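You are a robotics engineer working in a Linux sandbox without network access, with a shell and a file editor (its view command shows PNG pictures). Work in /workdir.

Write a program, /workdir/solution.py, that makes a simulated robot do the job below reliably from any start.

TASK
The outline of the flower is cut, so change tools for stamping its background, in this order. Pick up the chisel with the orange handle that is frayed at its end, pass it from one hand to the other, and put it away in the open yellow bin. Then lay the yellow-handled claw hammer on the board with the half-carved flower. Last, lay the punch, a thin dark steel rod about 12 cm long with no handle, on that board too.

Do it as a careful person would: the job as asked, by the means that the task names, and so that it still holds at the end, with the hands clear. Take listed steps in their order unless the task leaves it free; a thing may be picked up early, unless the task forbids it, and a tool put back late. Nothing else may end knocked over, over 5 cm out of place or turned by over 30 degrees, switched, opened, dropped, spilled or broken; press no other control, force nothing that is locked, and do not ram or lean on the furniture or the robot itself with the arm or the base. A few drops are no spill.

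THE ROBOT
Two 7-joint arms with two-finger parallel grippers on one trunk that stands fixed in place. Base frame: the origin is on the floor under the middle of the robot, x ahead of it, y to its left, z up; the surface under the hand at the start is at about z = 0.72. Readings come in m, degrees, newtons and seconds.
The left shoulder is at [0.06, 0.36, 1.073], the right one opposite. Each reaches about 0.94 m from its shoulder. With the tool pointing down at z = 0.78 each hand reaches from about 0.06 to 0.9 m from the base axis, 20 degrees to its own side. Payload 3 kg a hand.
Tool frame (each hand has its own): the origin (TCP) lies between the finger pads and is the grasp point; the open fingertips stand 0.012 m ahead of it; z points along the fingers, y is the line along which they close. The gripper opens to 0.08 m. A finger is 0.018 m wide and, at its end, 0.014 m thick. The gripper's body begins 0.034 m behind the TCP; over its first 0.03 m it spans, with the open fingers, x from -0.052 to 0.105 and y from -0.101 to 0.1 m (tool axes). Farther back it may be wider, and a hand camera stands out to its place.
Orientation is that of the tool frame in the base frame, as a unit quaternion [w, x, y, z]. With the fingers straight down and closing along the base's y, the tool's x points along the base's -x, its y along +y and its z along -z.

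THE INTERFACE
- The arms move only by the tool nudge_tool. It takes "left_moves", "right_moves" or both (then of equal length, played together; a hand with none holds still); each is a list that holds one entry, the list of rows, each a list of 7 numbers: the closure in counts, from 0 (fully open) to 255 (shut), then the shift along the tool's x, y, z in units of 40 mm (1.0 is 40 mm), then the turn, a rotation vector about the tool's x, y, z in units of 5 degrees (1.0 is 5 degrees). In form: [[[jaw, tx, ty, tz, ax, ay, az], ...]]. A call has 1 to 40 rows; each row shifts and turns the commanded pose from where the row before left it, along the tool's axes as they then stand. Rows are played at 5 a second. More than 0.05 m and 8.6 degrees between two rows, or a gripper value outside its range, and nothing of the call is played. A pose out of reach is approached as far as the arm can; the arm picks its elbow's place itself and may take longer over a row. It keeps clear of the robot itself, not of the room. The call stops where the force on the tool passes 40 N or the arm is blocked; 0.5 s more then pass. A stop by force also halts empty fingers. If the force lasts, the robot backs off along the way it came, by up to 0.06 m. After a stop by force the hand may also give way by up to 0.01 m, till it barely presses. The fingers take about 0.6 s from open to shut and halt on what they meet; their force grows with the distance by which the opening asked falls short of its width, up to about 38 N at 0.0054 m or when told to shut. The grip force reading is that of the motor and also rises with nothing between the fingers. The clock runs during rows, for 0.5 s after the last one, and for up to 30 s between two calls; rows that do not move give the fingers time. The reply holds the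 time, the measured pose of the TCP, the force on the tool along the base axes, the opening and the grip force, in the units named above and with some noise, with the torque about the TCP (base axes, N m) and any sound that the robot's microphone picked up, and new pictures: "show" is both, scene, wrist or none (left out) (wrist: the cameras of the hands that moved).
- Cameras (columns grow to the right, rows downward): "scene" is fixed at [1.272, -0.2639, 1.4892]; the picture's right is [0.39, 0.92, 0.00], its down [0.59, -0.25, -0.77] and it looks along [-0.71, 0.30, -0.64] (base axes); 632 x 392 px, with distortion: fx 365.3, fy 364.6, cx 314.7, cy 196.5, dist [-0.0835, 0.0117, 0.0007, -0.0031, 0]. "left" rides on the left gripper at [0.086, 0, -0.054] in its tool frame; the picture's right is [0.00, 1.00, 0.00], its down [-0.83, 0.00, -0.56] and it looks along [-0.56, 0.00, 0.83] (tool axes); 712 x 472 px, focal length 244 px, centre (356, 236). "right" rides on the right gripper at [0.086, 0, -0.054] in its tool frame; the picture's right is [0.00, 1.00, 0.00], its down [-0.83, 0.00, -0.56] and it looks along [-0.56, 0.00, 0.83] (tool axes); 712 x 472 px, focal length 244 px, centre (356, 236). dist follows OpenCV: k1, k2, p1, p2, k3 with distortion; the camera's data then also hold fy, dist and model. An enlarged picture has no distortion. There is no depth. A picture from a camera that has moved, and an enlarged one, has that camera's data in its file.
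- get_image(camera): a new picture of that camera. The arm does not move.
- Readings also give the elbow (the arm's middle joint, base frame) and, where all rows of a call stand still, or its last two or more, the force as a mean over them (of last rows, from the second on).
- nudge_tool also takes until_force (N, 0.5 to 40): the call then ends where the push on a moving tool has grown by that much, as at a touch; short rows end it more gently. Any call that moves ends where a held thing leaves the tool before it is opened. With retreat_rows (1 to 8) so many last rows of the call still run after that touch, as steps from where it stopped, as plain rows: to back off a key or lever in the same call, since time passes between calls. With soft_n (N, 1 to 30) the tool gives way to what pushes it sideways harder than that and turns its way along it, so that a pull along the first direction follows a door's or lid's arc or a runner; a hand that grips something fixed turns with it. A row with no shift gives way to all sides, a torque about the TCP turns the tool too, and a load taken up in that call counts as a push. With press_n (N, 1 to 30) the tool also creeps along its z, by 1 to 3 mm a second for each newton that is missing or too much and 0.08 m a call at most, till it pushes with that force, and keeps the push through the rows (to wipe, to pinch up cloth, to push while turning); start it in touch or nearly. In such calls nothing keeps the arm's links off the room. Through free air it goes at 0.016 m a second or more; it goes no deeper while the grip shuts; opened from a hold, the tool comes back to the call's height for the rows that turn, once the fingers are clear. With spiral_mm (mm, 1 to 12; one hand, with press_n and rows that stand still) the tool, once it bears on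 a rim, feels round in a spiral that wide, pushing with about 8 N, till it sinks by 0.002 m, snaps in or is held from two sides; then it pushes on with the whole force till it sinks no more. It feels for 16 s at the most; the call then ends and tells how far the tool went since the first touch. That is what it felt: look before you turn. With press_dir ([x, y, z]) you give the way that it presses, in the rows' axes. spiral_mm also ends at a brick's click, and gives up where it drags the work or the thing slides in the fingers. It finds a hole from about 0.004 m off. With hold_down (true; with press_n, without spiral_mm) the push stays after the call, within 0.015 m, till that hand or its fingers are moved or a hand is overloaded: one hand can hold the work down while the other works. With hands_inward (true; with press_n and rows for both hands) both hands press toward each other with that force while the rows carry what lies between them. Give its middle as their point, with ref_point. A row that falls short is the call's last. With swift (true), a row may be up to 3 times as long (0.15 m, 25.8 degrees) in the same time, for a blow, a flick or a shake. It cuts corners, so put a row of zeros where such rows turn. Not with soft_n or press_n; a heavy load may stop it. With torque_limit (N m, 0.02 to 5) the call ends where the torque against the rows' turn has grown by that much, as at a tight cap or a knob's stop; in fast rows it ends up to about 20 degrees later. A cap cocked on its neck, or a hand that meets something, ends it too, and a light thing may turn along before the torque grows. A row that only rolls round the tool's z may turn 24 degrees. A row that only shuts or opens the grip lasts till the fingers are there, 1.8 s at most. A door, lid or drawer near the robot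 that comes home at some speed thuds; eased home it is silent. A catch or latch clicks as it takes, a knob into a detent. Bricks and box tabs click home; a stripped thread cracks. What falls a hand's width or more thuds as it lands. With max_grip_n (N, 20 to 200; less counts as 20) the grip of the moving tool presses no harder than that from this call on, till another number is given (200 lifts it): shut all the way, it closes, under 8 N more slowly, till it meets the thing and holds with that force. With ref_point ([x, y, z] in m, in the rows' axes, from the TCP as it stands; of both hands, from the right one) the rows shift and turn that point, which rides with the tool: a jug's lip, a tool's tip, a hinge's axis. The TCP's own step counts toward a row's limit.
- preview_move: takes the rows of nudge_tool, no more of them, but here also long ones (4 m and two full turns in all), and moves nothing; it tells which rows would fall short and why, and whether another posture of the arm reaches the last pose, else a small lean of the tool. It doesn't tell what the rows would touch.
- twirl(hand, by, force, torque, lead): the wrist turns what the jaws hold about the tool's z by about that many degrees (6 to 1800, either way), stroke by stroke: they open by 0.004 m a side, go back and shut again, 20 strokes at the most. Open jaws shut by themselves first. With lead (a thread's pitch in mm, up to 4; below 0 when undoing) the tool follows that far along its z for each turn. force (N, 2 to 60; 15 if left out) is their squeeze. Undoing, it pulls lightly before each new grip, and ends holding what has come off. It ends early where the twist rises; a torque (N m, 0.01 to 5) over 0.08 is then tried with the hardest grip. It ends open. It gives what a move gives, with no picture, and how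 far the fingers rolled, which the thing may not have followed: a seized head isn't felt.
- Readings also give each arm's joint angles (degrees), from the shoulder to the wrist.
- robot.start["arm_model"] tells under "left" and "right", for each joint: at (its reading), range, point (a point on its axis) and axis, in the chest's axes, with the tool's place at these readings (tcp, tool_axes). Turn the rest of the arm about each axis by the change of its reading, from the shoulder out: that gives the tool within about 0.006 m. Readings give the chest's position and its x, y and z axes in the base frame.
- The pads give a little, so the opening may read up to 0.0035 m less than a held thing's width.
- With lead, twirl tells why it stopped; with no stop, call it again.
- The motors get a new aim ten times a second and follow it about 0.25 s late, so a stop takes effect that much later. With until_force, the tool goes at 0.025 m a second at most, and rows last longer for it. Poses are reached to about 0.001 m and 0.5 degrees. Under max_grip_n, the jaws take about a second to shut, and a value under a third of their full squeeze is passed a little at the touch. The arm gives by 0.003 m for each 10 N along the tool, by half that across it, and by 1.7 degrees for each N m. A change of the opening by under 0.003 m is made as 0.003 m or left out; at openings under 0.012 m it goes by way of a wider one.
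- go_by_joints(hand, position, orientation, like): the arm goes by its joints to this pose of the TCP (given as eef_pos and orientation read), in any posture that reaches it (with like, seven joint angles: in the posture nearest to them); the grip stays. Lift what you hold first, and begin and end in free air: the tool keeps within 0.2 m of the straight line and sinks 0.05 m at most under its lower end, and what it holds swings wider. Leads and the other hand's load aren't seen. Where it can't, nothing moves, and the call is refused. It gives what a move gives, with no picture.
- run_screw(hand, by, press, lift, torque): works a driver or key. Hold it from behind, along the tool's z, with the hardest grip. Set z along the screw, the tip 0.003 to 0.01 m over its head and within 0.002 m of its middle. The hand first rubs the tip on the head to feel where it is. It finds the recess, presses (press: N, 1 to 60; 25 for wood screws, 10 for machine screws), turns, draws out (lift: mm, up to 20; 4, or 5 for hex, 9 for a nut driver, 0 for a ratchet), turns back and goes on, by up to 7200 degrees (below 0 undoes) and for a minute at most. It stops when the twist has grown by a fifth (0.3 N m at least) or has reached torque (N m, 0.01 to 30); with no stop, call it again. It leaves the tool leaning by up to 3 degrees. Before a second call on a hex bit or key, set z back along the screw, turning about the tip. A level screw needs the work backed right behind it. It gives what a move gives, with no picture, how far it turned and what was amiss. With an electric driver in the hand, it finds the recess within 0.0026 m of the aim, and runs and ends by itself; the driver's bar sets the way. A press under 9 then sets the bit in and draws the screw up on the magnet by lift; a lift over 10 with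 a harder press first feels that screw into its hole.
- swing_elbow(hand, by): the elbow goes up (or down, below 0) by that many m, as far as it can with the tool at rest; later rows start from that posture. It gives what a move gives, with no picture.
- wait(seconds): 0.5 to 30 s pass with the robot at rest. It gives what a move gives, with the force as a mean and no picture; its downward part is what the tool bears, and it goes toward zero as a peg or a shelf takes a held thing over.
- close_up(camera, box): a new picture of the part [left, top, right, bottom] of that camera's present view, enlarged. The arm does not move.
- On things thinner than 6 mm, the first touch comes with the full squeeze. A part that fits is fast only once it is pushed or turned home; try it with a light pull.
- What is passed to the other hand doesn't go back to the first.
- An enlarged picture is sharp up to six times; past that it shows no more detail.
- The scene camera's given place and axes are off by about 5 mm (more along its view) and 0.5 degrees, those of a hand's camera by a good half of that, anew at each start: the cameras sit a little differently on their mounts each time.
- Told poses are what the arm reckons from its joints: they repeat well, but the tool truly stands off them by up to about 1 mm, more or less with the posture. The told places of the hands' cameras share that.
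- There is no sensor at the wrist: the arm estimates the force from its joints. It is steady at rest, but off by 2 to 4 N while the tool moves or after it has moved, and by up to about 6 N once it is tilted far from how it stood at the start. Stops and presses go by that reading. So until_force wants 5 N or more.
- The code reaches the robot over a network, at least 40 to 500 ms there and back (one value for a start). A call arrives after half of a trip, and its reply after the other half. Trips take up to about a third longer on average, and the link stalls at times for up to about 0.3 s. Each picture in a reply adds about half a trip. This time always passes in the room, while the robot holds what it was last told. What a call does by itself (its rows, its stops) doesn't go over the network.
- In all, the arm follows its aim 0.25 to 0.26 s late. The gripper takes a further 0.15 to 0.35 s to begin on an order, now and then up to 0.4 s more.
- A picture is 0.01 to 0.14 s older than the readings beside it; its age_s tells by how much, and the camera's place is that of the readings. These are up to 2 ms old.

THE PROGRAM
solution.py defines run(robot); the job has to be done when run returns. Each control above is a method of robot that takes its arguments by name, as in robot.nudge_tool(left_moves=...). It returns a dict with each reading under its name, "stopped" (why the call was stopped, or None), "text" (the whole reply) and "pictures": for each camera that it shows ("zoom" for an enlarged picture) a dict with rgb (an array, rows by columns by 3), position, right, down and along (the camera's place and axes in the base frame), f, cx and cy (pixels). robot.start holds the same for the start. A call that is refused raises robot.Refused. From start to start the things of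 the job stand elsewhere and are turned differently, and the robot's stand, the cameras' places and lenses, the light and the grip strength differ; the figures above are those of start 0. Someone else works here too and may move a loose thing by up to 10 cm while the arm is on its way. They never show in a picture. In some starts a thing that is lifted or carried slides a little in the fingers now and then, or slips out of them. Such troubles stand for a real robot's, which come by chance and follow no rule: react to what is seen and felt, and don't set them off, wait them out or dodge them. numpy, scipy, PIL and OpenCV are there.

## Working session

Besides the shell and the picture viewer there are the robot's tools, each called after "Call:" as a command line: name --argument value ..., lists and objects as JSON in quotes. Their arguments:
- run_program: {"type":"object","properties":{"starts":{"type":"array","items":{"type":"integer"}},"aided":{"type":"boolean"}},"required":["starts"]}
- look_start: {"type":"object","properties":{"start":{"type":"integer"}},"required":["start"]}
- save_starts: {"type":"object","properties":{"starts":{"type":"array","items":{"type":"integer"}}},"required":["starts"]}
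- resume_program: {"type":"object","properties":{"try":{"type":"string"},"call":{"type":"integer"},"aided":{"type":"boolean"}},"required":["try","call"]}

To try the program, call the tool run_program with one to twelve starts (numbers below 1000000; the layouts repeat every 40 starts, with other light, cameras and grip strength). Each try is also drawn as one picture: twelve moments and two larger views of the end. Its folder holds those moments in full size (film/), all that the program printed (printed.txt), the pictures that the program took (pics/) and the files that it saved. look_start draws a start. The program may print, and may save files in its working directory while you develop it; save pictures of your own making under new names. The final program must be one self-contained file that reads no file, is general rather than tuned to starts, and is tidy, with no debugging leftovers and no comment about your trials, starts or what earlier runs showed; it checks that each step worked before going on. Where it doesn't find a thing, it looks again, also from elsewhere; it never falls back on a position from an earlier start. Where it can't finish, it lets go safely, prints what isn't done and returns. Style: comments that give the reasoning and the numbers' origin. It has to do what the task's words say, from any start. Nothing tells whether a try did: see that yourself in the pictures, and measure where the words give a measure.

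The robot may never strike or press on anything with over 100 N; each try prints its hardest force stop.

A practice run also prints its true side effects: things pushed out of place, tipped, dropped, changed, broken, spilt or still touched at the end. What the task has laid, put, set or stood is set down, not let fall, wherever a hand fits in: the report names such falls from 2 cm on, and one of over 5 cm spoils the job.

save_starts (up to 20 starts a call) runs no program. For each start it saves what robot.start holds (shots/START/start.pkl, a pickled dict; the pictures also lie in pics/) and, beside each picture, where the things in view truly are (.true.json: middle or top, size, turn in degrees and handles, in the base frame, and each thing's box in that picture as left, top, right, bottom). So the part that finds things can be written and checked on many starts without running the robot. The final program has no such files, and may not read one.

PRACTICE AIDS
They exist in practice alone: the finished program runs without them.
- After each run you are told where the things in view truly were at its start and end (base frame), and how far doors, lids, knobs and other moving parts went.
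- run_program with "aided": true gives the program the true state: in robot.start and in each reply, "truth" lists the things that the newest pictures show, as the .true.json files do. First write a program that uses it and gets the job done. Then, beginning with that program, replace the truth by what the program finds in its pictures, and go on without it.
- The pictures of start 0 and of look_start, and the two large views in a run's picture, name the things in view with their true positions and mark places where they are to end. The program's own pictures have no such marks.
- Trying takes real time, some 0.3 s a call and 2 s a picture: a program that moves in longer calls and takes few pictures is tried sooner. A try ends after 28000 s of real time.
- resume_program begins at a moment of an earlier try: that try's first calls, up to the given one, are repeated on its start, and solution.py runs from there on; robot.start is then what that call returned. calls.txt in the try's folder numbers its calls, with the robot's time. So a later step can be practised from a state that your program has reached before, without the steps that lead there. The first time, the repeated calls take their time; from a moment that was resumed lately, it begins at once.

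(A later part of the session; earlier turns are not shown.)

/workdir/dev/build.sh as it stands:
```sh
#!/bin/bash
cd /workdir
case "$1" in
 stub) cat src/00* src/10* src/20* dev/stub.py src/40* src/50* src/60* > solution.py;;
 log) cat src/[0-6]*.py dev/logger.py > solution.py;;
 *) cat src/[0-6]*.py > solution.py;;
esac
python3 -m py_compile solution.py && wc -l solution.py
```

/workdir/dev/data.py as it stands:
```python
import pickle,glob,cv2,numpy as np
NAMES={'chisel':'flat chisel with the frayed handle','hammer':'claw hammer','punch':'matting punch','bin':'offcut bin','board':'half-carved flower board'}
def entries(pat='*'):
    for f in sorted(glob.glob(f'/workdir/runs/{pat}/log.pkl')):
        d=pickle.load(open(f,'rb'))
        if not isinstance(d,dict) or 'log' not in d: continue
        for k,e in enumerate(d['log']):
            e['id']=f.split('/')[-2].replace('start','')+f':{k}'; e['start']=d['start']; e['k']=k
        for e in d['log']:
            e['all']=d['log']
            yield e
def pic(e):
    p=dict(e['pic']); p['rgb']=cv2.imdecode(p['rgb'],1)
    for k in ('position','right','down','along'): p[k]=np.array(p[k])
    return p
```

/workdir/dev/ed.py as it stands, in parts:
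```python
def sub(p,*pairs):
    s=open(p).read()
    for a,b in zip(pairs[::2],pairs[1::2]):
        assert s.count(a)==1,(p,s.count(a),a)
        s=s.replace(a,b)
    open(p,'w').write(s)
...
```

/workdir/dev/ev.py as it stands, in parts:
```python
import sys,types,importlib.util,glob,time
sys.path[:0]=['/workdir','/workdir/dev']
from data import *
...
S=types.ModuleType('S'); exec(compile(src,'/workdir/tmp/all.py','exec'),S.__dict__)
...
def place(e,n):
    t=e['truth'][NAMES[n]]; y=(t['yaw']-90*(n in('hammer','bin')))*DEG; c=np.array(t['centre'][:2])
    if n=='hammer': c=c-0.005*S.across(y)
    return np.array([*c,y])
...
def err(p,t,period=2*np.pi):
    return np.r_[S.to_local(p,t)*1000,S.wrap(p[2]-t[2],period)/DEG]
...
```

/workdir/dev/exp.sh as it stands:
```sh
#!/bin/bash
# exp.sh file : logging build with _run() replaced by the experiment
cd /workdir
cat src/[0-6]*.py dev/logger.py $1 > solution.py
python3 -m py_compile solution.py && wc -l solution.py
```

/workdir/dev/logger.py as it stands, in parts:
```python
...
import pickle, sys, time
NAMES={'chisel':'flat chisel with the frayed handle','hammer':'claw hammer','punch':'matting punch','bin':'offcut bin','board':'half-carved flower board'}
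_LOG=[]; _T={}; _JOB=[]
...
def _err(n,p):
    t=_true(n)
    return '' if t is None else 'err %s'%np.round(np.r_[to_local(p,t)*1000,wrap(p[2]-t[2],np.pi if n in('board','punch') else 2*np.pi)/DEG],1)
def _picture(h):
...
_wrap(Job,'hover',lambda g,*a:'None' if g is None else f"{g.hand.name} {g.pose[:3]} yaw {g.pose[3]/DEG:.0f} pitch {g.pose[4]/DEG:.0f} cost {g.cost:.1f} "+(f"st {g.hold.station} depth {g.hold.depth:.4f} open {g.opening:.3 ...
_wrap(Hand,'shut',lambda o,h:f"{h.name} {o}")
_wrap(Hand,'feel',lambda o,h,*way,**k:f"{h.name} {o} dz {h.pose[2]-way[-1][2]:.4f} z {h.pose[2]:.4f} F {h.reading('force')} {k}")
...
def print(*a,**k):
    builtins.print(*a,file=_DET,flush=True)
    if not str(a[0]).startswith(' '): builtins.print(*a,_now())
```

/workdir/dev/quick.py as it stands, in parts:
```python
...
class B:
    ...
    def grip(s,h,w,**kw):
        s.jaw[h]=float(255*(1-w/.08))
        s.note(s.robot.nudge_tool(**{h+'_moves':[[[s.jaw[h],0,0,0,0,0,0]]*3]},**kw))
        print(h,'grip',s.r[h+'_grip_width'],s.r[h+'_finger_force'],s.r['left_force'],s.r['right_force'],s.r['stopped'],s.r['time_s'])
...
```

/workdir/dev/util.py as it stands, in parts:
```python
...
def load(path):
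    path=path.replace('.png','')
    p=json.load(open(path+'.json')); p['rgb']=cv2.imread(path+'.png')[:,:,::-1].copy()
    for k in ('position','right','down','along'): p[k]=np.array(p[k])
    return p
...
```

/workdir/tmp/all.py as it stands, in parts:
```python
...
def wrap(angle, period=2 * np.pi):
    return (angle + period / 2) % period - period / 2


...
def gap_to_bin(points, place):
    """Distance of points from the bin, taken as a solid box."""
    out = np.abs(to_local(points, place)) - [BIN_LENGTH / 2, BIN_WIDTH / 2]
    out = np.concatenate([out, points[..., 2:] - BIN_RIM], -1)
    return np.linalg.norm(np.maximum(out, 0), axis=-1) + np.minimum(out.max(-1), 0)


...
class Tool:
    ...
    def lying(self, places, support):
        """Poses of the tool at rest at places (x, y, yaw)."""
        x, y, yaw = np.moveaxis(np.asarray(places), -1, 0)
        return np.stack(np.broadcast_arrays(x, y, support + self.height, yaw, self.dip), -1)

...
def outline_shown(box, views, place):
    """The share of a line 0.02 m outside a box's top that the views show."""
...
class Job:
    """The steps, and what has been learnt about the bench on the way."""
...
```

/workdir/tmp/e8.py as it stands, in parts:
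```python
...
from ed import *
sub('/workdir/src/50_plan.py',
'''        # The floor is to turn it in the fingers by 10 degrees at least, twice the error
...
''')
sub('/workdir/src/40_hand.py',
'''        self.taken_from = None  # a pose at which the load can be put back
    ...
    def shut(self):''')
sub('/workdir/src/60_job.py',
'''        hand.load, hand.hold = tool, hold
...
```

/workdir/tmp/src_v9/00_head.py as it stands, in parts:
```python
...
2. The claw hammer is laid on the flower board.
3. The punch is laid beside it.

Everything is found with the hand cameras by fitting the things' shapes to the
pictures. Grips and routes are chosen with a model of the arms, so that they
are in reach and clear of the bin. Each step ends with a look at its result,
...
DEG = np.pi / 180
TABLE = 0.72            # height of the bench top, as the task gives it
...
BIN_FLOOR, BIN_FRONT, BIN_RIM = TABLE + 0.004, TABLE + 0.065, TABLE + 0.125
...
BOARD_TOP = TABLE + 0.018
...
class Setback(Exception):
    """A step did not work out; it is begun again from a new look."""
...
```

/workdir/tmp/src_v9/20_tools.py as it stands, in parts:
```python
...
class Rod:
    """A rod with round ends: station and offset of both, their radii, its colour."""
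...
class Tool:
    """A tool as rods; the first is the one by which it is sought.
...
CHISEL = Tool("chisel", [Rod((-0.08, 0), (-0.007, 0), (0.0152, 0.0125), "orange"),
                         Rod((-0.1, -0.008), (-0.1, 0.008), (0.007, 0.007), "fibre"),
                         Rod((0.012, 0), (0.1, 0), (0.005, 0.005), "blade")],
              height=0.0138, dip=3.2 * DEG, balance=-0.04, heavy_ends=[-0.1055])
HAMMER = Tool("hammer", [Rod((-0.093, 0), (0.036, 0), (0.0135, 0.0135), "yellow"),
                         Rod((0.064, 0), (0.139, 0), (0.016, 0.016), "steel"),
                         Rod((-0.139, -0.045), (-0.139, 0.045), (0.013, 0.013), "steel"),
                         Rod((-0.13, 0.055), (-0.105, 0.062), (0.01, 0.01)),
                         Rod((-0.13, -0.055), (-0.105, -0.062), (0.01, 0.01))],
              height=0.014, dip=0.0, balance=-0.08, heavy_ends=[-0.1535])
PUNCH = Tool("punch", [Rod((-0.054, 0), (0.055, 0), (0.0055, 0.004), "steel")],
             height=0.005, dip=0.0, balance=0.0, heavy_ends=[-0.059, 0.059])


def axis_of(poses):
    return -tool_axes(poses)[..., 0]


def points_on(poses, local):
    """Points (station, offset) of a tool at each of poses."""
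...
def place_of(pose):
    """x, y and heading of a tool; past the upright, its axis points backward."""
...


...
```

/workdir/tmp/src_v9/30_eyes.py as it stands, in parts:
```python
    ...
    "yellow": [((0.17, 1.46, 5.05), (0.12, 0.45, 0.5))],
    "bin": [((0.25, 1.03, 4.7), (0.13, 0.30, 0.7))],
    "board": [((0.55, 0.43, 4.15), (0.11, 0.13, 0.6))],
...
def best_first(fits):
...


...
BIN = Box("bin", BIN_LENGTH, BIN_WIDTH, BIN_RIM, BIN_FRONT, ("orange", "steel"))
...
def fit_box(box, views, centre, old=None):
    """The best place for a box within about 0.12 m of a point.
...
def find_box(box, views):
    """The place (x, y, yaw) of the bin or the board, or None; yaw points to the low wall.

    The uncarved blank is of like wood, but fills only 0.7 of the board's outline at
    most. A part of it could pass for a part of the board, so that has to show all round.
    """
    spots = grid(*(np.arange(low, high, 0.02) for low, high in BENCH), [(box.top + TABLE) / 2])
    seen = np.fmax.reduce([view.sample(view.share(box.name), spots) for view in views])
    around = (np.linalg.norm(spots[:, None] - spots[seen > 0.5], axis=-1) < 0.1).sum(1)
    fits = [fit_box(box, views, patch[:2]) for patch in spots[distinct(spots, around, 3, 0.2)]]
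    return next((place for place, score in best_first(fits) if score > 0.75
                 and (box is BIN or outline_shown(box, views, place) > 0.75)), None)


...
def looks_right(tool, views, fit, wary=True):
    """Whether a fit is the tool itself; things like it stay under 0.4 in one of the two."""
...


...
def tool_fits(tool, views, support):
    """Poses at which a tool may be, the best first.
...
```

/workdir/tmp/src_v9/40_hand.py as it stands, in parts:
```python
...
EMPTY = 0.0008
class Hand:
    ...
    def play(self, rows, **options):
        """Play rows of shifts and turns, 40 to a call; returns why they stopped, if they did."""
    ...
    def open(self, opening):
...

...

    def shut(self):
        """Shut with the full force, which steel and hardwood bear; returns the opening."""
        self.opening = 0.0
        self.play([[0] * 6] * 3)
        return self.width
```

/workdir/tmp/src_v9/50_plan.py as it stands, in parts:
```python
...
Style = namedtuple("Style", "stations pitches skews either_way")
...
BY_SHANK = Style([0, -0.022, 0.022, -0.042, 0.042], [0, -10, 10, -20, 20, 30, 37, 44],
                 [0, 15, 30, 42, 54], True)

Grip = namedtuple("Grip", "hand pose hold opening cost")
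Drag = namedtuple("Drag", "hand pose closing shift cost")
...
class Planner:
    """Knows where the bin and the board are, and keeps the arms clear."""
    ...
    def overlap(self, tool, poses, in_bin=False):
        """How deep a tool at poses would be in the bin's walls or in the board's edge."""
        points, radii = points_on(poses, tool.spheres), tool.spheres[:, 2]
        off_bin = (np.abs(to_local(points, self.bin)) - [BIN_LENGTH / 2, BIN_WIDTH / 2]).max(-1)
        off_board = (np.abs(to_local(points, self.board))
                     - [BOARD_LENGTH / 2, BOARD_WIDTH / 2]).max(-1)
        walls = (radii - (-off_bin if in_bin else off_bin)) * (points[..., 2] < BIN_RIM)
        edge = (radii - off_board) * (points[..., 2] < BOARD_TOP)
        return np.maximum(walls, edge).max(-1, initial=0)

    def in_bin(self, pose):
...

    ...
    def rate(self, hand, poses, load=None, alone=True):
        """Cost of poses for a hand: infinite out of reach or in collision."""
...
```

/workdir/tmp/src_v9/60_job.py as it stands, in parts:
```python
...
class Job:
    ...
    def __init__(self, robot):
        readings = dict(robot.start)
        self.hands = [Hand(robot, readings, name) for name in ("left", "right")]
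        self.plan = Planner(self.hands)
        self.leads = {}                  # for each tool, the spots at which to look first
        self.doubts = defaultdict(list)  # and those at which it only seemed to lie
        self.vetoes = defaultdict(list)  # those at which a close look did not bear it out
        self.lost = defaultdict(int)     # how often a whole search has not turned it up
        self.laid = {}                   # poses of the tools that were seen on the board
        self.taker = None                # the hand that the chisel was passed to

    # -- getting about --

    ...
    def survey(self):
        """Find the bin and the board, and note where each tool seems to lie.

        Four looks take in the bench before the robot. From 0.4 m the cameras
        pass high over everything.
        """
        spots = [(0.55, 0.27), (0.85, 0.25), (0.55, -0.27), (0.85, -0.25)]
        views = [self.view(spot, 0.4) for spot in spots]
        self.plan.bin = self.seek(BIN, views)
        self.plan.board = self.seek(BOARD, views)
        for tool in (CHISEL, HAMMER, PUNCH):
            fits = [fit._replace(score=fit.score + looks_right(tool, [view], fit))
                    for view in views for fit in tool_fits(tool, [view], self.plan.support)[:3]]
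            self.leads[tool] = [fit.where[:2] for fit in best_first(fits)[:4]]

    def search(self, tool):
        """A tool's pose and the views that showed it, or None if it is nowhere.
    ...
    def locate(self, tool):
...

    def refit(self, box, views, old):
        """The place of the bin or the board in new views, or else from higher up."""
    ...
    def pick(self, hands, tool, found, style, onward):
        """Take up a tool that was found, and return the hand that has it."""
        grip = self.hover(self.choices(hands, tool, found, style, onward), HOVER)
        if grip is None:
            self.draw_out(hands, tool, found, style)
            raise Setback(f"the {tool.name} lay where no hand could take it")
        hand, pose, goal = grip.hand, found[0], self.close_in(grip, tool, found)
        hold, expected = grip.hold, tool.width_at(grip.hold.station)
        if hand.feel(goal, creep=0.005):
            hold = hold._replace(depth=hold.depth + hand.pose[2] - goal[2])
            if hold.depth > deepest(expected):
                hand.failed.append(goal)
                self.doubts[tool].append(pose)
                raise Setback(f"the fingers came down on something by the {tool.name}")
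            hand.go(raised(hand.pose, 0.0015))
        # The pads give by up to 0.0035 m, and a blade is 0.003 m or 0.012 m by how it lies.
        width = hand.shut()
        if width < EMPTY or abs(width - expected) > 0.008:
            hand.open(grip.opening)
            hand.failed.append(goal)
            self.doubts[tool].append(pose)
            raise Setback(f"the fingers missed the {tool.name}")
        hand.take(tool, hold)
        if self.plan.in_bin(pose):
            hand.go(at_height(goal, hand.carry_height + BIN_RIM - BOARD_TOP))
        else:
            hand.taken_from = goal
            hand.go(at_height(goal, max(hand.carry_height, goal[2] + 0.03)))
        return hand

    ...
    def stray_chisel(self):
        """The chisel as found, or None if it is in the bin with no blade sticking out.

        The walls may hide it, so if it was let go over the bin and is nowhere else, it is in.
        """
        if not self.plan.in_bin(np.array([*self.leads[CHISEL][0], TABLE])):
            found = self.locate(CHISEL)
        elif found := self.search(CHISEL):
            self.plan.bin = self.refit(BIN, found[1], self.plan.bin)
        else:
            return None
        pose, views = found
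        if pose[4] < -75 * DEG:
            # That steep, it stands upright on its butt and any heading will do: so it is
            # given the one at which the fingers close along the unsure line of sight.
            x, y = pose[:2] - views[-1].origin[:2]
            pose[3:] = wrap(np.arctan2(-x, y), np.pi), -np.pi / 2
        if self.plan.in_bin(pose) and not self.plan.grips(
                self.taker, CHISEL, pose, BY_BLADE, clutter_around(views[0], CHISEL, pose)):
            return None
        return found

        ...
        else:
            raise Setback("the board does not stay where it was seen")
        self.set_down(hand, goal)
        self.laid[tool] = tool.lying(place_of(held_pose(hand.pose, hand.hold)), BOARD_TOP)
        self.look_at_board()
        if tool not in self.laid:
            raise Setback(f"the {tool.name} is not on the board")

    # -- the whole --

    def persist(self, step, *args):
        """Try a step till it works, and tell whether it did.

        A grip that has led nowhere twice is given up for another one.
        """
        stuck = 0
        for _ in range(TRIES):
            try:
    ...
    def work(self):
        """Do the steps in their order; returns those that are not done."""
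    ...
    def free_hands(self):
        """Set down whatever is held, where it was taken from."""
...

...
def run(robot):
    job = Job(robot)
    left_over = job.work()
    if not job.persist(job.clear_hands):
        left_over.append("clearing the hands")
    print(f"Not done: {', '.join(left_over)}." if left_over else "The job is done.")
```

View /workdir/tmp/m.png

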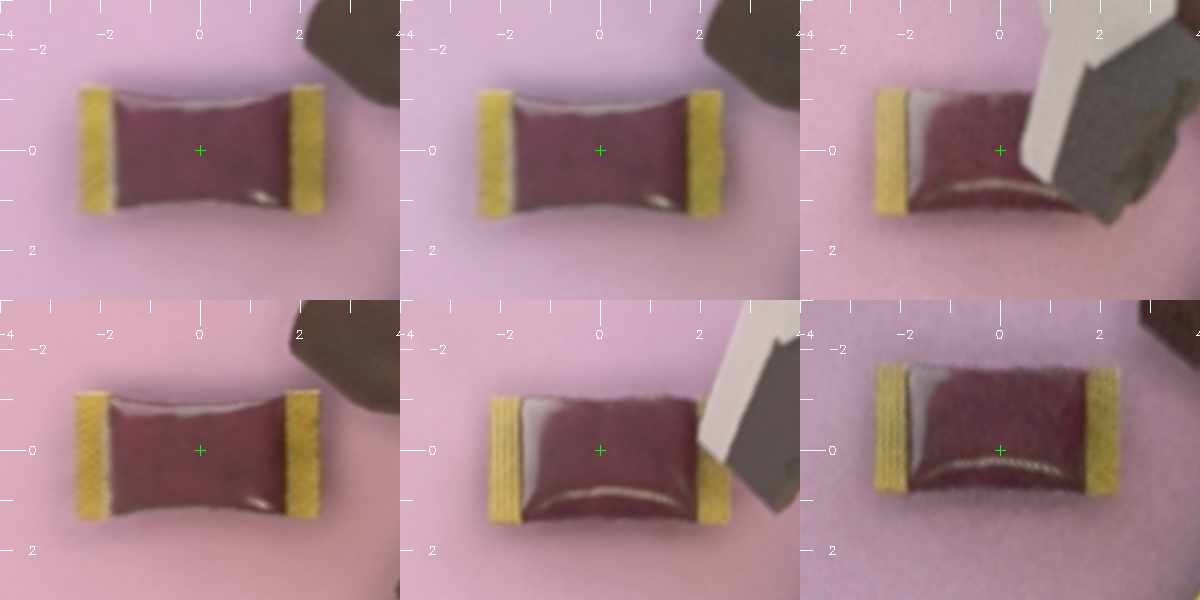

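```bash
cd /workdir; cat > tmp/e1.py <<'EOF'
import sys; sys.path.insert(0,'/workdir/dev')
from ed import *
sub('src/00_head.py','''3. The punch is laid beside it.
''','''3. The punch is laid beside it.

A wrapped sweet lies close to the tools' way; if it gets knocked, it is put back.
''')
sub('src/20_tools.py','''             height=0.005, dip=0.0, balance=0.0, heavy_ends=[-0.059, 0.059])
''','''             height=0.005, dip=0.0, balance=0.0, heavy_ends=[-0.059, 0.059])

# The sweet is found and handled like a tool: a dark red wrapper with two yellow seams.
SWEET = Tool("sweet", [Rod((-0.007, 0), (0.007, 0), (0.011, 0.011), "wrapper"),
                       Rod((-0.021, -0.009), (-0.021, 0.009), (0.0035, 0.0035), "seam"),
                       Rod((0.021, -0.009), (0.021, 0.009), (0.0035, 0.0035), "seam")],
             height=0.006, dip=0.0, balance=0.0, heavy_ends=[-0.025, 0.025])
''')
sub('src/30_eyes.py','''    "bin": [((0.25''','''    "wrapper": [((0.55, -0.12, 3.8), (0.12, 0.13, 0.45))],
    "seam": [((0.21, 0.8, 4.8), (0.1, 0.3, 0.5))],
    "bin": [((0.25''',
'''    return next((place for place, score in best_first(fits) if score > 0.75
''','''    # A patch off a box's middle leaves some of it out, so each fit is redone about its own.
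    centred = (fit_box(box, views, fit.where[:2]) for fit in best_first(fits))
    return next((place for place, score in centred if score > 0.75
''')
sub('src/40_hand.py','''    def shut(self):
        """Shut with the full force, which steel and hardwood bear; returns the opening."""
        self.opening = 0.0
        self.play([[0] * 6] * 3)
''','''    def shut(self, gently=False):
        """Shut with the least force or the full one, which the tools bear; returns the opening."""
        self.opening = 0.0
        self.play([[0] * 6] * 3, **({"max_grip_n": 20} if gently else {}))
''')
sub('src/50_plan.py','''                 [0, 15, 30, 42, 54], True)
''','''                 [0, 15, 30, 42, 54], True)
BY_WRAPPER = Style([0], [0, -10, 10, -20, 20, 30], [0], True)
''','''        """How deep a tool at poses would be in the bin's walls or in the board's edge."""
''','''        """How deep a tool at poses would be in the bin's walls or in the board's edge.

        The bin is so light that a tool which swings against it sends it sliding. So
        its outside counts threefold, and from 0.008 m off: that far its place may err.
        """
''','''        walls = (radii - (-off_bin if in_bin else off_bin)) * (points[..., 2] < BIN_RIM)
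        edge = (radii - off_board) * (points[..., 2] < BOARD_TOP)
        return np.maximum(walls, edge).max(-1, initial=0)
''','''        walls = radii + off_bin if in_bin else 3 * (radii + 0.008 - off_bin)
        edge = (radii - off_board) * (points[..., 2] < BOARD_TOP)
        return np.maximum(walls * (points[..., 2] < BIN_RIM), edge).max(-1, initial=0)
''')
sub('src/60_job.py','''        self.taker = None                # the hand that the chisel was passed to
''','''        self.taker = None                # the hand that the chisel was passed to
        self.sweet = None                # the sweet's pose before anything was touched
''','''        for tool in (CHISEL, HAMMER, PUNCH):
            fits = [fit._replace(score=fit.score + looks_right(tool, [view], fit))
                    for view in views for fit in tool_fits(tool, [view], self.plan.support)[:3]]
            self.leads[tool] = [fit.where[:2] for fit in best_first(fits)[:4]]
''','''        for tool in (CHISEL, HAMMER, PUNCH, SWEET):
            # A fit that looks right gains 1, and so comes before all that do not.
            fits = best_first(fit._replace(score=fit.score + looks_right(tool, [view], fit))
                              for view in views
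                              for fit in tool_fits(tool, [view], self.plan.support)[:3])
            self.leads[tool] = [fit.where[:2] for fit in fits[:4]]
            if tool is SWEET and fits[0].score > 1:
                self.sweet = fits[0].where
''','''        width = hand.shut()
        if width < EMPTY or''','''        width = hand.shut(gently=tool is SWEET)
        if width < EMPTY or''',
'''        if not self.plan.in_bin(np.array([*self.leads[CHISEL][0], TABLE])):
            found = self.locate(CHISEL)
        elif found := self.search(CHISEL):
            self.plan.bin = self.refit(BIN, found[1], self.plan.bin)
        else:
            return None
        pose, views = found
''','''        over_bin = self.plan.in_bin(np.array([*self.leads[CHISEL][0], TABLE]))
        found = self.search(CHISEL) if over_bin else self.locate(CHISEL)
        if not found:
            return None
        pose, views = found
        if gap_to_bin(pose[:3], self.plan.bin) < 0.04:
            # It may have nudged the bin as it came down.
            self.plan.bin = self.refit(BIN, views, self.plan.bin)
''','''    # -- the whole --
''','''    def tidy_up(self):
        """Put the sweet back if it has been knocked, and see that it lies as it did.

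        0.035 m and 20 degrees leave room for the errors of two looks within the task's
        0.05 m and 30 degrees. Its ends are alike, so it is turned back the shorter way.
        """
        for _ in range(3):
            self.free_hands()
            found = self.locate(SWEET)
            *shift, turn, _ = self.sweet - found[0]
            back = np.array([*shift, wrap(turn, np.pi), 0])
            if np.linalg.norm(back[:2]) < 0.035 and abs(back[3]) < 20 * DEG:
                return
            hand = self.pick(self.hands, SWEET, found, BY_WRAPPER,
                             lambda grip: self.plan.rate(grip.hand, grip.pose[None] + back)[0])
            hand.taken_from = hand.taken_from + back
        raise Setback("the sweet does not stay in its place")

    # -- the whole --
''','''    left_over = job.work()
''','''    left_over = job.work()
    if job.sweet is not None and not job.persist(job.tidy_up):
        left_over.append("putting the sweet back")
''')
sub('dev/logger.py',"'board':'half-carved flower board'}","'board':'half-carved flower board','sweet':'wrapped sweet'}","('board','punch')","('board','punch','sweet')","lambda o,h:f\"{h.name} {o}\"","lambda o,h,**k:f\"{h.name} {o}\"")
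sub('dev/data.py',"'board':'half-carved flower board'}","'board':'half-carved flower board','sweet':'wrapped sweet'}")
EOF
python3 tmp/e1.py; cat > tmp/surv.py <<'EOF'
import sys,time; sys.path.insert(0,'/workdir/dev')
from ev import *
part=int(sys.argv[1]); R=[]
for f in sorted(glob.glob('/workdir/runs/0[23]*/log.pkl'))[::-1][:96][part::2]:
    es=list(entries(f.split('/')[-2]))
    if len(es)<4 or not all('survey' in x['why'] for x in es[:4]) or 'offcut bin' not in es[3]['truth']: continue
    e=es[3]; vs=[view(x) for x in es[:4]]
    b,bo=S.find_box(S.BIN,vs),S.find_box(S.BOARD,vs)
    eb=err(b,place(e,'bin')) if b is not None else np.full(3,999.); eo=err(bo,place(e,'board'),np.pi) if bo is not None else np.full(3,999.)
    P=S.Planner([]); P.bin,P.board=b,bo
    fits=S.best_first(f._replace(score=f.score+S.looks_right(S.SWEET,[v],f)) for v in vs for f in S.tool_fits(S.SWEET,[v],P.support)[:3])
    te=next((x for x in es if 'wrapped sweet' in x['truth']),None)
    es_=err(S.place_of(fits[0].where),place(te,'sweet'),np.pi) if te else np.full(3,np.nan)
    rival=max([f.score for f in fits if np.linalg.norm(f.where[:2]-fits[0].where[:2])>0.03],default=0)
    print(e['id'],*np.round(np.r_[eb,eo,es_,fits[0].score,rival],2),flush=True)
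EOF
export OMP_NUM_THREADS=1 OPENBLAS_NUM_THREADS=1; python3 tmp/surv.py 0 > tmp/o1.txt 2>&1 & python3 tmp/surv.py 1 > tmp/o2.txt 2>&1; wait
python3 - <<'EOF'
import numpy as np
np.set_printoptions(precision=2,suppress=True,linewidth=200)
L=[l.split() for f in ('o1','o2') for l in open(f'/workdir/tmp/{f}.txt')]
R=np.array([l[1:] for l in L],float); print(len(R)); print('sd',np.nanstd(R,0)); print('max',np.nanmax(np.abs(R),0)); print('min score',R[:,9].min())
for l,r in zip(L,R):
    if not (np.abs(r[:9])<[9,9,4,9,9,3,8,8,7]).all() or r[9]<1.5 or r[10]>1: print(*l)
EOF
```

```text
96
sd [  2.22   2.41  18.27 101.74 101.45 101.54   1.23   1.53   1.44   0.06   0.13]
max [  6.5   11.52 179.94 999.   999.   999.     3.54   4.25   3.89   1.85   0.4 ]
min score 1.6
030_225:3 4.19 -1.41 0.38 999.0 999.0 999.0 -3.07 -2.21 -0.73 1.72 0.32
029_230:3 3.61 0.41 -179.94 -4.24 0.46 -1.64 0.37 -1.32 -1.5 1.74 0.0
023_62:3 -1.9 11.52 -1.03 -3.63 2.56 -1.43 1.9 2.41 1.1 1.84 0.0
```

```bash
cd /workdir; head -8 runs/030_start225/detail.txt | cut -c1-160; cat > tmp/a.py <<'EOF'
import sys; sys.path.insert(0,'/workdir/dev')
from ev import *
es=list(entries('030_start225'))[:4]; vs=[view(x) for x in es]; t=place(es[3],'board'); print(t)
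f=S.fit_box(S.BOARD,vs,t[:2]); print(err(f.where,t,np.pi),f.score,S.outline_shown(S.BOARD,vs,f.where))
EOF
python3 tmp/a.py; cat > tmp/x437.py <<'EOF'
def _run(robot):
    job = Job(robot)
    job.persist(job.survey)
    job.taker = job.hands[0]
    job.leads[CHISEL] = [np.array([0.53, 0.12])]
    print('stowed', job.persist(job.stow_chisel))
    job.persist(job.tidy_up)
    job.persist(job.clear_hands)
EOF
dev/exp.sh tmp/x437.py; tail -1 runs/037_start413/calls.txt;  tail -1 runs/039_start435/calls.txt
```

```text
  find_box bin [0.479 0.321 3.555] err [-2.  -2.7  0.7] t=113 pic 3
  find_box board None  t=113 pic 3
  find_box board [ 0.426 -0.159  1.56 ] err [ 3.  -3.9 -0.6] t=122 pic 4
  tool_fits chisel [ 0.357 -0.145  0.752] dip 3 s0.21 f-0.17 | [0.289 0.017 0.752] dip 3 s0.20 fnan err [-253.3 -322.1 -111.2] true z 0.734 t=152 pic 6
  tool_fits chisel [ 0.437 -0.163  0.826] dip -54 s0.21 f0.07 | [0.391 0.025 0.752] dip 3 s0.20 f-0.01 err [-179.1 -356.1  -32.2] true z 0.734 t=166 pic 8
  tool_fits chisel [0.545 0.224 0.734] dip 3 s0.40 fnan | [0.495 0.174 0.809] dip -55 s0.32 f0.49 err [ 6.7 -0.6 -2. ] true z 0.734 t=178 pic 10
  tool_fits chisel [ 0.431 -0.028  0.752] dip 3 s0.23 fnan | [ 0.396 -0.164  0.752] dip 3 s0.22 fnan err [-156.8 -223.4   51.5] true z 0.734 t=191 pic 12
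  tool_fits chisel [0.533 0.225 0.734] dip 3 s0.53 f0.66 | [0.499 0.221 0.827] dip -86 s0.31 f0.64 err [-4.9  2.9 -1. ] true z 0.734 t=209 pic 14
[ 0.42 -0.16  1.57]
[-1.41 -0.94 -0.18] 0.68601197 1.0
2055 solution.py
217 529.1 s nudge_tool
141 336.6 s nudge_tool
```

Call:
resume_program --try "runs/039_start437" --call 35 --aided true

```text
start 437: the program ran to its end; ended at 307 s after 70 calls; force stops 0; side effects: none; picture: runs/042_start437/film.png
truly, at the start (base frame, m): flat chisel with the frayed handle middle [0.726, -0.325, 0.734], turned 100.0 degrees; offcut bin middle [0.512, 0.252, 0.783], turned 13.0 degrees; claw hammer middle [0.847, 0.041, 0.734], turned 102.0 degrees; half-carved flower board middle [0.593, -0.161, 0.729], turned 90.0 degrees; matting punch middle [0.757, 0.324, 0.725], turned 164.0 degrees; pink table cover middle [0.642, -0.225, 0.699], its own corners [[1.018, -0.503, 0.595], [1.018, 0.17, 0.72], [0.397, 0.158, 0.595], [0.363, -0.535, 0.56]], 76% lying open
truly, at the end (base frame, m): flat chisel with the frayed handle middle [0.531, 0.249, 0.736], turned -97.0 degrees; offcut bin middle [0.512, 0.252, 0.783], turned 13.0 degrees; claw hammer middle [0.847, 0.041, 0.734], turned 102.0 degrees; half-carved flower board middle [0.593, -0.161, 0.729], turned 90.0 degrees; matting punch middle [0.757, 0.324, 0.725], turned 164.0 degrees; practice blank middle [0.495, 0.6, 0.729], turned 92.0 degrees; pencil middle [0.605, 0.51, 0.724], turned 93.0 degrees; wood chip middle [0.645, 0.64, 0.721], turned 95.0 degrees
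Once more: the chisel lay where no hand could take it. t=222
stowed True t=281
real 494 cpu 100 t=307 t=307
```

```bash
cd /workdir; grep -vE "inhand|tool_fits" runs/042_start437/detail.txt | cut -c1-150 | tail -22; python3 - <<'EOF'
import json
for s in (35,13):
    for c in ('scene','left','right'):
        for t in json.load(open(f'/workdir/shots/{s}/pics/000_{c}.true.json'))['things']:
            if t['name'] in('claw hammer','wrapped sweet'): print(s,t['name'],t['centre'],t['yaw'])
EOF
cat > tmp/xsw.py <<'EOF'
def _run(robot):
    job = Job(robot)
    job.persist(job.survey)
    print('seen at', job.sweet)
    b = job.plan.bin
    home = HOMES[0] if abs(b[0] - 0.517) < 0.01 and abs(b[1] - 0.32) < 0.01 else HOMES[1]
    job.sweet = SWEET.lying([*home, 140 * DEG], TABLE)
    job.leads[SWEET] = [job.sweet[:2]]
    print('tidy', job.persist(job.tidy_up))
    print(_T['wrapped sweet'])
    job.persist(job.clear_hands)
EOF
```

```text
  hover left [0.572 0.101 0.765] yaw -40 pitch 44 cost 4.4 DRAG 0.0 [-0.016 -0.025] t=214 pic 12
  feel left True dz 0.0093 z 0.7676 F [0.2 1.6 2.7] {'creep': 0.014} t=217 pic 12
  feel left False dz 0.0030 z 0.7676 F [-0.1  1.4  8.6] {'force': 20} t=218 pic 12
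  feel left False dz 0.0001 z 0.7676 F [2.7 2.2 7.8] {'force': 20} t=221 pic 12
Once more: the chisel lay where no hand could take it.
   MOVED flat chisel with the frayed handle [0.534, 0.122, 0.734] -169.0 -> [0.517, 0.106, 0.734] -170.0 131
  follow_box bin [0.51  0.261 1.825] err [  -9.2   -0.1 -178.4] t=226 pic 14
  hover left [0.435 0.092 0.736] yaw -180 pitch 25 cost 3.6 st 0.078 depth 0.0075 open 0.038 t=242 pic 14
  confirm chisel OK s0.66 shown 0.78 d [-4.7 -0.9] 1.1 err [-2.8 -0.6  0.9] t=242 pic 15
  confirm chisel OK s0.62 shown 0.69 d [ 1.2 -0.2] -0.3 err [-1.6 -0.7  0.6] t=243 pic 16
  feel left False dz 0.0001 z 0.7364 F [ 0.6 -1.   1.1] {'creep': 0.005} t=247 pic 16
  shut left 0.0031 t=249 pic 16
  dip_by_handle -22 -> -17 t=251 pic 17
  dip_by_handle -17 -> -21 t=258 pic 18
  follow_box bin [0.511 0.256 4.937] err [-4.5 -0.3 -0.1] t=258 pic 18
  dip_by_handle -21 -> -19 t=260 pic 19
  follow_box bin [0.51  0.255 4.927] err [-3.1 -1.  -0.7] t=260 pic 19
  feel left False dz -0.0002 z 0.8130 F [ 0.4 -0.1  3.5] {'force': 12, 'creep': 0.006} t=274 pic 19
   MOVED flat chisel with the frayed handle [0.508, 0.26, 1.026] -92.0 -> [0.531, 0.249, 0.736] -97.0 161
  follow_box bin [0.511 0.249 4.937] err [ 2.3 -1.5 -0.1] t=281 pic 21
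stowed True
real 494 cpu 100 t=307
35 claw hammer [0.847, 0.091, 0.734] 102.0
35 wrapped sweet [0.771, 0.002, 0.726] 140.0
35 claw hammer [0.847, 0.091, 0.734] 102.0
35 wrapped sweet [0.771, 0.002, 0.726] 140.0
35 claw hammer [0.847, 0.091, 0.734] 102.0
35 wrapped sweet [0.771, 0.002, 0.726] 140.0
13 claw hammer [0.847, 0.041, 0.734] 102.0
13 wrapped sweet [0.771, -0.048, 0.726] 140.0
13 claw hammer [0.847, 0.041, 0.734] 102.0
13 wrapped sweet [0.771, -0.048, 0.726] 140.0
13 claw hammer [0.847, 0.041, 0.734] 102.0
13 wrapped sweet [0.771, -0.048, 0.726] 140.0
```

```bash
cd /workdir; python3 - <<'EOF'
import sys; sys.path.insert(0,'/workdir/dev')
from ed import *
sub('src/60_job.py','''        over_bin = self.plan.in_bin(np.array([*self.leads[CHISEL][0], TABLE]))
        found = self.search(CHISEL) if over_bin else self.locate(CHISEL)
        if not found:
            return None
        pose, views = found
        if gap_to_bin(pose[:3], self.plan.bin) < 0.04:
            # It may have nudged the bin as it came down.
            self.plan.bin = self.refit(BIN, views, self.plan.bin)
''','''        if not self.plan.in_bin(np.array([*self.leads[CHISEL][0], TABLE])):
            found = self.locate(CHISEL)
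        elif found := self.search(CHISEL):
            self.plan.bin = self.refit(BIN, found[1], self.plan.bin)
        else:
            return None
        pose, views = found
''')
EOF
echo "HOMES=[(0.771,0.002),(0.771,-0.048)]" >> tmp/xsw.py; dev/exp.sh tmp/xsw.py
```

```text
2058 solution.py
```

Call:
resume_program --try "runs/039_start435" --call 141 --aided true

```text
start 435: the program ran to its end; ended at 426 s after 33 calls; force stops 0; side effects: none; picture: runs/043_start435/film.png
truly, at the start (base frame, m): flat chisel with the frayed handle middle [0.727, -0.275, 0.734], turned 100.0 degrees; offcut bin middle [0.517, 0.32, 0.783], turned 85.0 degrees; claw hammer middle [0.847, 0.091, 0.734], turned 102.0 degrees; half-carved flower board middle [0.593, -0.111, 0.729], turned 90.0 degrees; matting punch middle [0.815, 0.28, 0.725], turned 119.0 degrees; pink table cover middle [0.642, -0.175, 0.699], its own corners [[1.018, -0.453, 0.595], [1.018, 0.22, 0.72], [0.403, 0.208, 0.595], [0.362, -0.483, 0.56]], 76% lying open; folded sanding pad middle [0.738, -0.169, 0.724]
truly, at the end (base frame, m): flat chisel with the frayed handle middle [0.528, 0.332, 0.736], turned -24.0 degrees; offcut bin middle [0.517, 0.32, 0.783], turned 85.0 degrees; claw hammer middle [0.598, -0.099, 0.752], turned -1.0 degrees; half-carved flower board middle [0.593, -0.111, 0.729], turned 90.0 degrees; matting punch middle [0.659, -0.115, 0.743], turned 89.0 degrees; practice blank middle [0.495, 0.65, 0.729], turned 92.0 degrees; wood chip middle [0.46, 0.455, 0.721], turned -105.0 degrees; pencil middle [0.605, 0.56, 0.724], turned 93.0 degrees; wood chip middle [0.57, 0.445, 0.721], turned -161.0 degrees; wood chip middle [0.645, 0.69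, 0.721], turned 95.0 degrees
seen at [0.772 0.004 0.726 1.452 0.   ] t=349
tidy True t=418
{'name': 'wrapped sweet', 'centre': [0.771, 0.0, 0.726], 'size': [0.049, 0.026, 0.011], 'yaw': 140.0, 'tilt': 0, 'foot_top_z': [0.72, 0.731]} t=418
real 224 cpu 38 t=426 t=426
```

Call:
resume_program --try "runs/037_start413" --call 217 --aided true

```text
start 413: the program ran to its end; ended at 653 s after 40 calls; force stops 0; side effects: none; picture: runs/044_start413/film.png
truly, at the start (base frame, m): flat chisel with the frayed handle middle [0.726, -0.325, 0.734], turned 100.0 degrees; offcut bin middle [0.649, 0.267, 0.783], turned -90.0 degrees; claw hammer middle [0.847, 0.041, 0.734], turned 102.0 degrees; half-carved flower board middle [0.551, -0.29, 0.729], turned -81.0 degrees; matting punch middle [0.836, 0.33, 0.725], turned 24.0 degrees; pink table cover middle [0.641, -0.225, 0.699], its own corners [[1.018, -0.503, 0.595], [1.018, 0.17, 0.72], [0.397, 0.158, 0.595], [0.363, -0.537, 0.561]], 76% lying open; folded sanding pad middle [0.738, -0.219, 0.724]; wood chip middle [0.57, 0.395, 0.721], turned -161.0 degrees
truly, at the end (base frame, m): offcut bin middle [0.648, 0.267, 0.783], turned -91.0 degrees; claw hammer middle [0.553, -0.278, 0.752], turned 8.0 degrees; half-carved flower board middle [0.55, -0.29, 0.729], turned -81.0 degrees; matting punch middle [0.613, -0.278, 0.743], turned -82.0 degrees; practice blank middle [0.495, 0.6, 0.729], turned 92.0 degrees; pencil middle [0.605, 0.51, 0.724], turned 93.0 degrees
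truly, parts that move: right bench drawer slides from 0 (shut) to 300 (open) mm: 0 at the start, 0 to 0 on the way, 0 at the end
seen at [0.783 0.041 0.726 2.288 0.   ] t=551
tidy True t=644
{'name': 'wrapped sweet', 'centre': [0.77, -0.046, 0.726], 'size': [0.049, 0.026, 0.011], 'yaw': 140.0, 'tilt': 0, 'foot_top_z': [0.72, 0.731]} t=644
real 307 cpu 43 t=653 t=653
```

```bash
cd /workdir; dev/build.sh; awk 'length>100{print FILENAME": "FNR}' solution.py; grep -nE "truth|pickle|open\(['\"]|_LOG|TODO" solution.py; diff tmp/solution_v9.py solution.py | grep -c '^[<>]'; cp solution.py tmp/solution_v10.py; rm -rf tmp/src_v10; cp -r src tmp/src_v10; diff tmp/solution_v9.py solution.py | grep '^[<>]' | cut -c1-104
```

```text
1973 solution.py
66
> A wrapped sweet lies close to the tools' way; if it gets knocked, it is put back.
> 
> # The sweet is found and handled like a tool: a dark red wrapper with two yellow seams.
> SWEET = Tool("sweet", [Rod((-0.007, 0), (0.007, 0), (0.011, 0.011), "wrapper"),
>                        Rod((-0.021, -0.009), (-0.021, 0.009), (0.0035, 0.0035), "seam"),
>                        Rod((0.021, -0.009), (0.021, 0.009), (0.0035, 0.0035), "seam")],
>              height=0.006, dip=0.0, balance=0.0, heavy_ends=[-0.025, 0.025])
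> 
>     "wrapper": [((0.55, -0.12, 3.8), (0.12, 0.13, 0.45))],
>     "seam": [((0.21, 0.8, 4.8), (0.1, 0.3, 0.5))],
<     return next((place for place, score in best_first(fits) if score > 0.75
>     # A patch off a box's middle leaves some of it out, so each fit is redone about its own.
>     centred = (fit_box(box, views, fit.where[:2]) for fit in best_first(fits))
>     return next((place for place, score in centred if score > 0.75
<     def shut(self):
<         """Shut with the full force, which steel and hardwood bear; returns the opening."""
>     def shut(self, gently=False):
>         """Shut with the least force or the full one, which the tools bear; returns the opening."""
<         self.play([[0] * 6] * 3)
>         self.play([[0] * 6] * 3, **({"max_grip_n": 20} if gently else {}))
> BY_WRAPPER = Style([0], [0, -10, 10, -20, 20, 30], [0], True)
<         """How deep a tool at poses would be in the bin's walls or in the board's edge."""
>         """How deep a tool at poses would be in the bin's walls or in the board's edge.
> 
>         The bin is so light that a tool which swings against it sends it sliding. So
>         its outside counts threefold, and from 0.008 m off: that far its place may err.
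>         """
<         walls = (radii - (-off_bin if in_bin else off_bin)) * (points[..., 2] < BIN_RIM)
>         walls = radii + off_bin if in_bin else 3 * (radii + 0.008 - off_bin)
<         return np.maximum(walls, edge).max(-1, initial=0)
>         return np.maximum(walls * (points[..., 2] < BIN_RIM), edge).max(-1, initial=0)
>         self.sweet = None                # the sweet's pose before anything was touched
<         for tool in (CHISEL, HAMMER, PUNCH):
<             fits = [fit._replace(score=fit.score + looks_right(tool, [view], fit))
<                     for view in views for fit in tool_fits(tool, [view], self.plan.support)[:3]]
<             self.leads[tool] = [fit.where[:2] for fit in best_first(fits)[:4]]
>         for tool in (CHISEL, HAMMER, PUNCH, SWEET):
>             # A fit that looks right gains 1, and so comes before all that do not.
>             fits = best_first(fit._replace(score=fit.score + looks_right(tool, [view], fit))
>                               for view in views
>                               for fit in tool_fits(tool, [view], self.plan.support)[:3])
>             self.leads[tool] = [fit.where[:2] for fit in fits[:4]]
>             if tool is SWEET and fits[0].score > 1:
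>                 self.sweet = fits[0].where
<         width = hand.shut()
>         width = hand.shut(gently=tool is SWEET)
>     def tidy_up(self):
>         """Put the sweet back if it has been knocked, and see that it lies as it did.
> 
>         0.035 m and 20 degrees leave room for the errors of two looks within the task's
>         0.05 m and 30 degrees. Its ends are alike, so it is turned back the shorter way.
>         """
>         for _ in range(3):
>             self.free_hands()
>             found = self.locate(SWEET)
>             *shift, turn, _ = self.sweet - found[0]
>             back = np.array([*shift, wrap(turn, np.pi), 0])
>             if np.linalg.norm(back[:2]) < 0.035 and abs(back[3]) < 20 * DEG:
>                 return
>             hand = self.pick(self.hands, SWEET, found, BY_WRAPPER,
>                              lambda grip: self.plan.rate(grip.hand, grip.pose[None] + back)[0])
>             hand.taken_from = hand.taken_from + back
>         raise Setback("the sweet does not stay in its place")
> 
>     if job.sweet is not None and not job.persist(job.tidy_up):
>         left_over.append("putting the sweet back")
```

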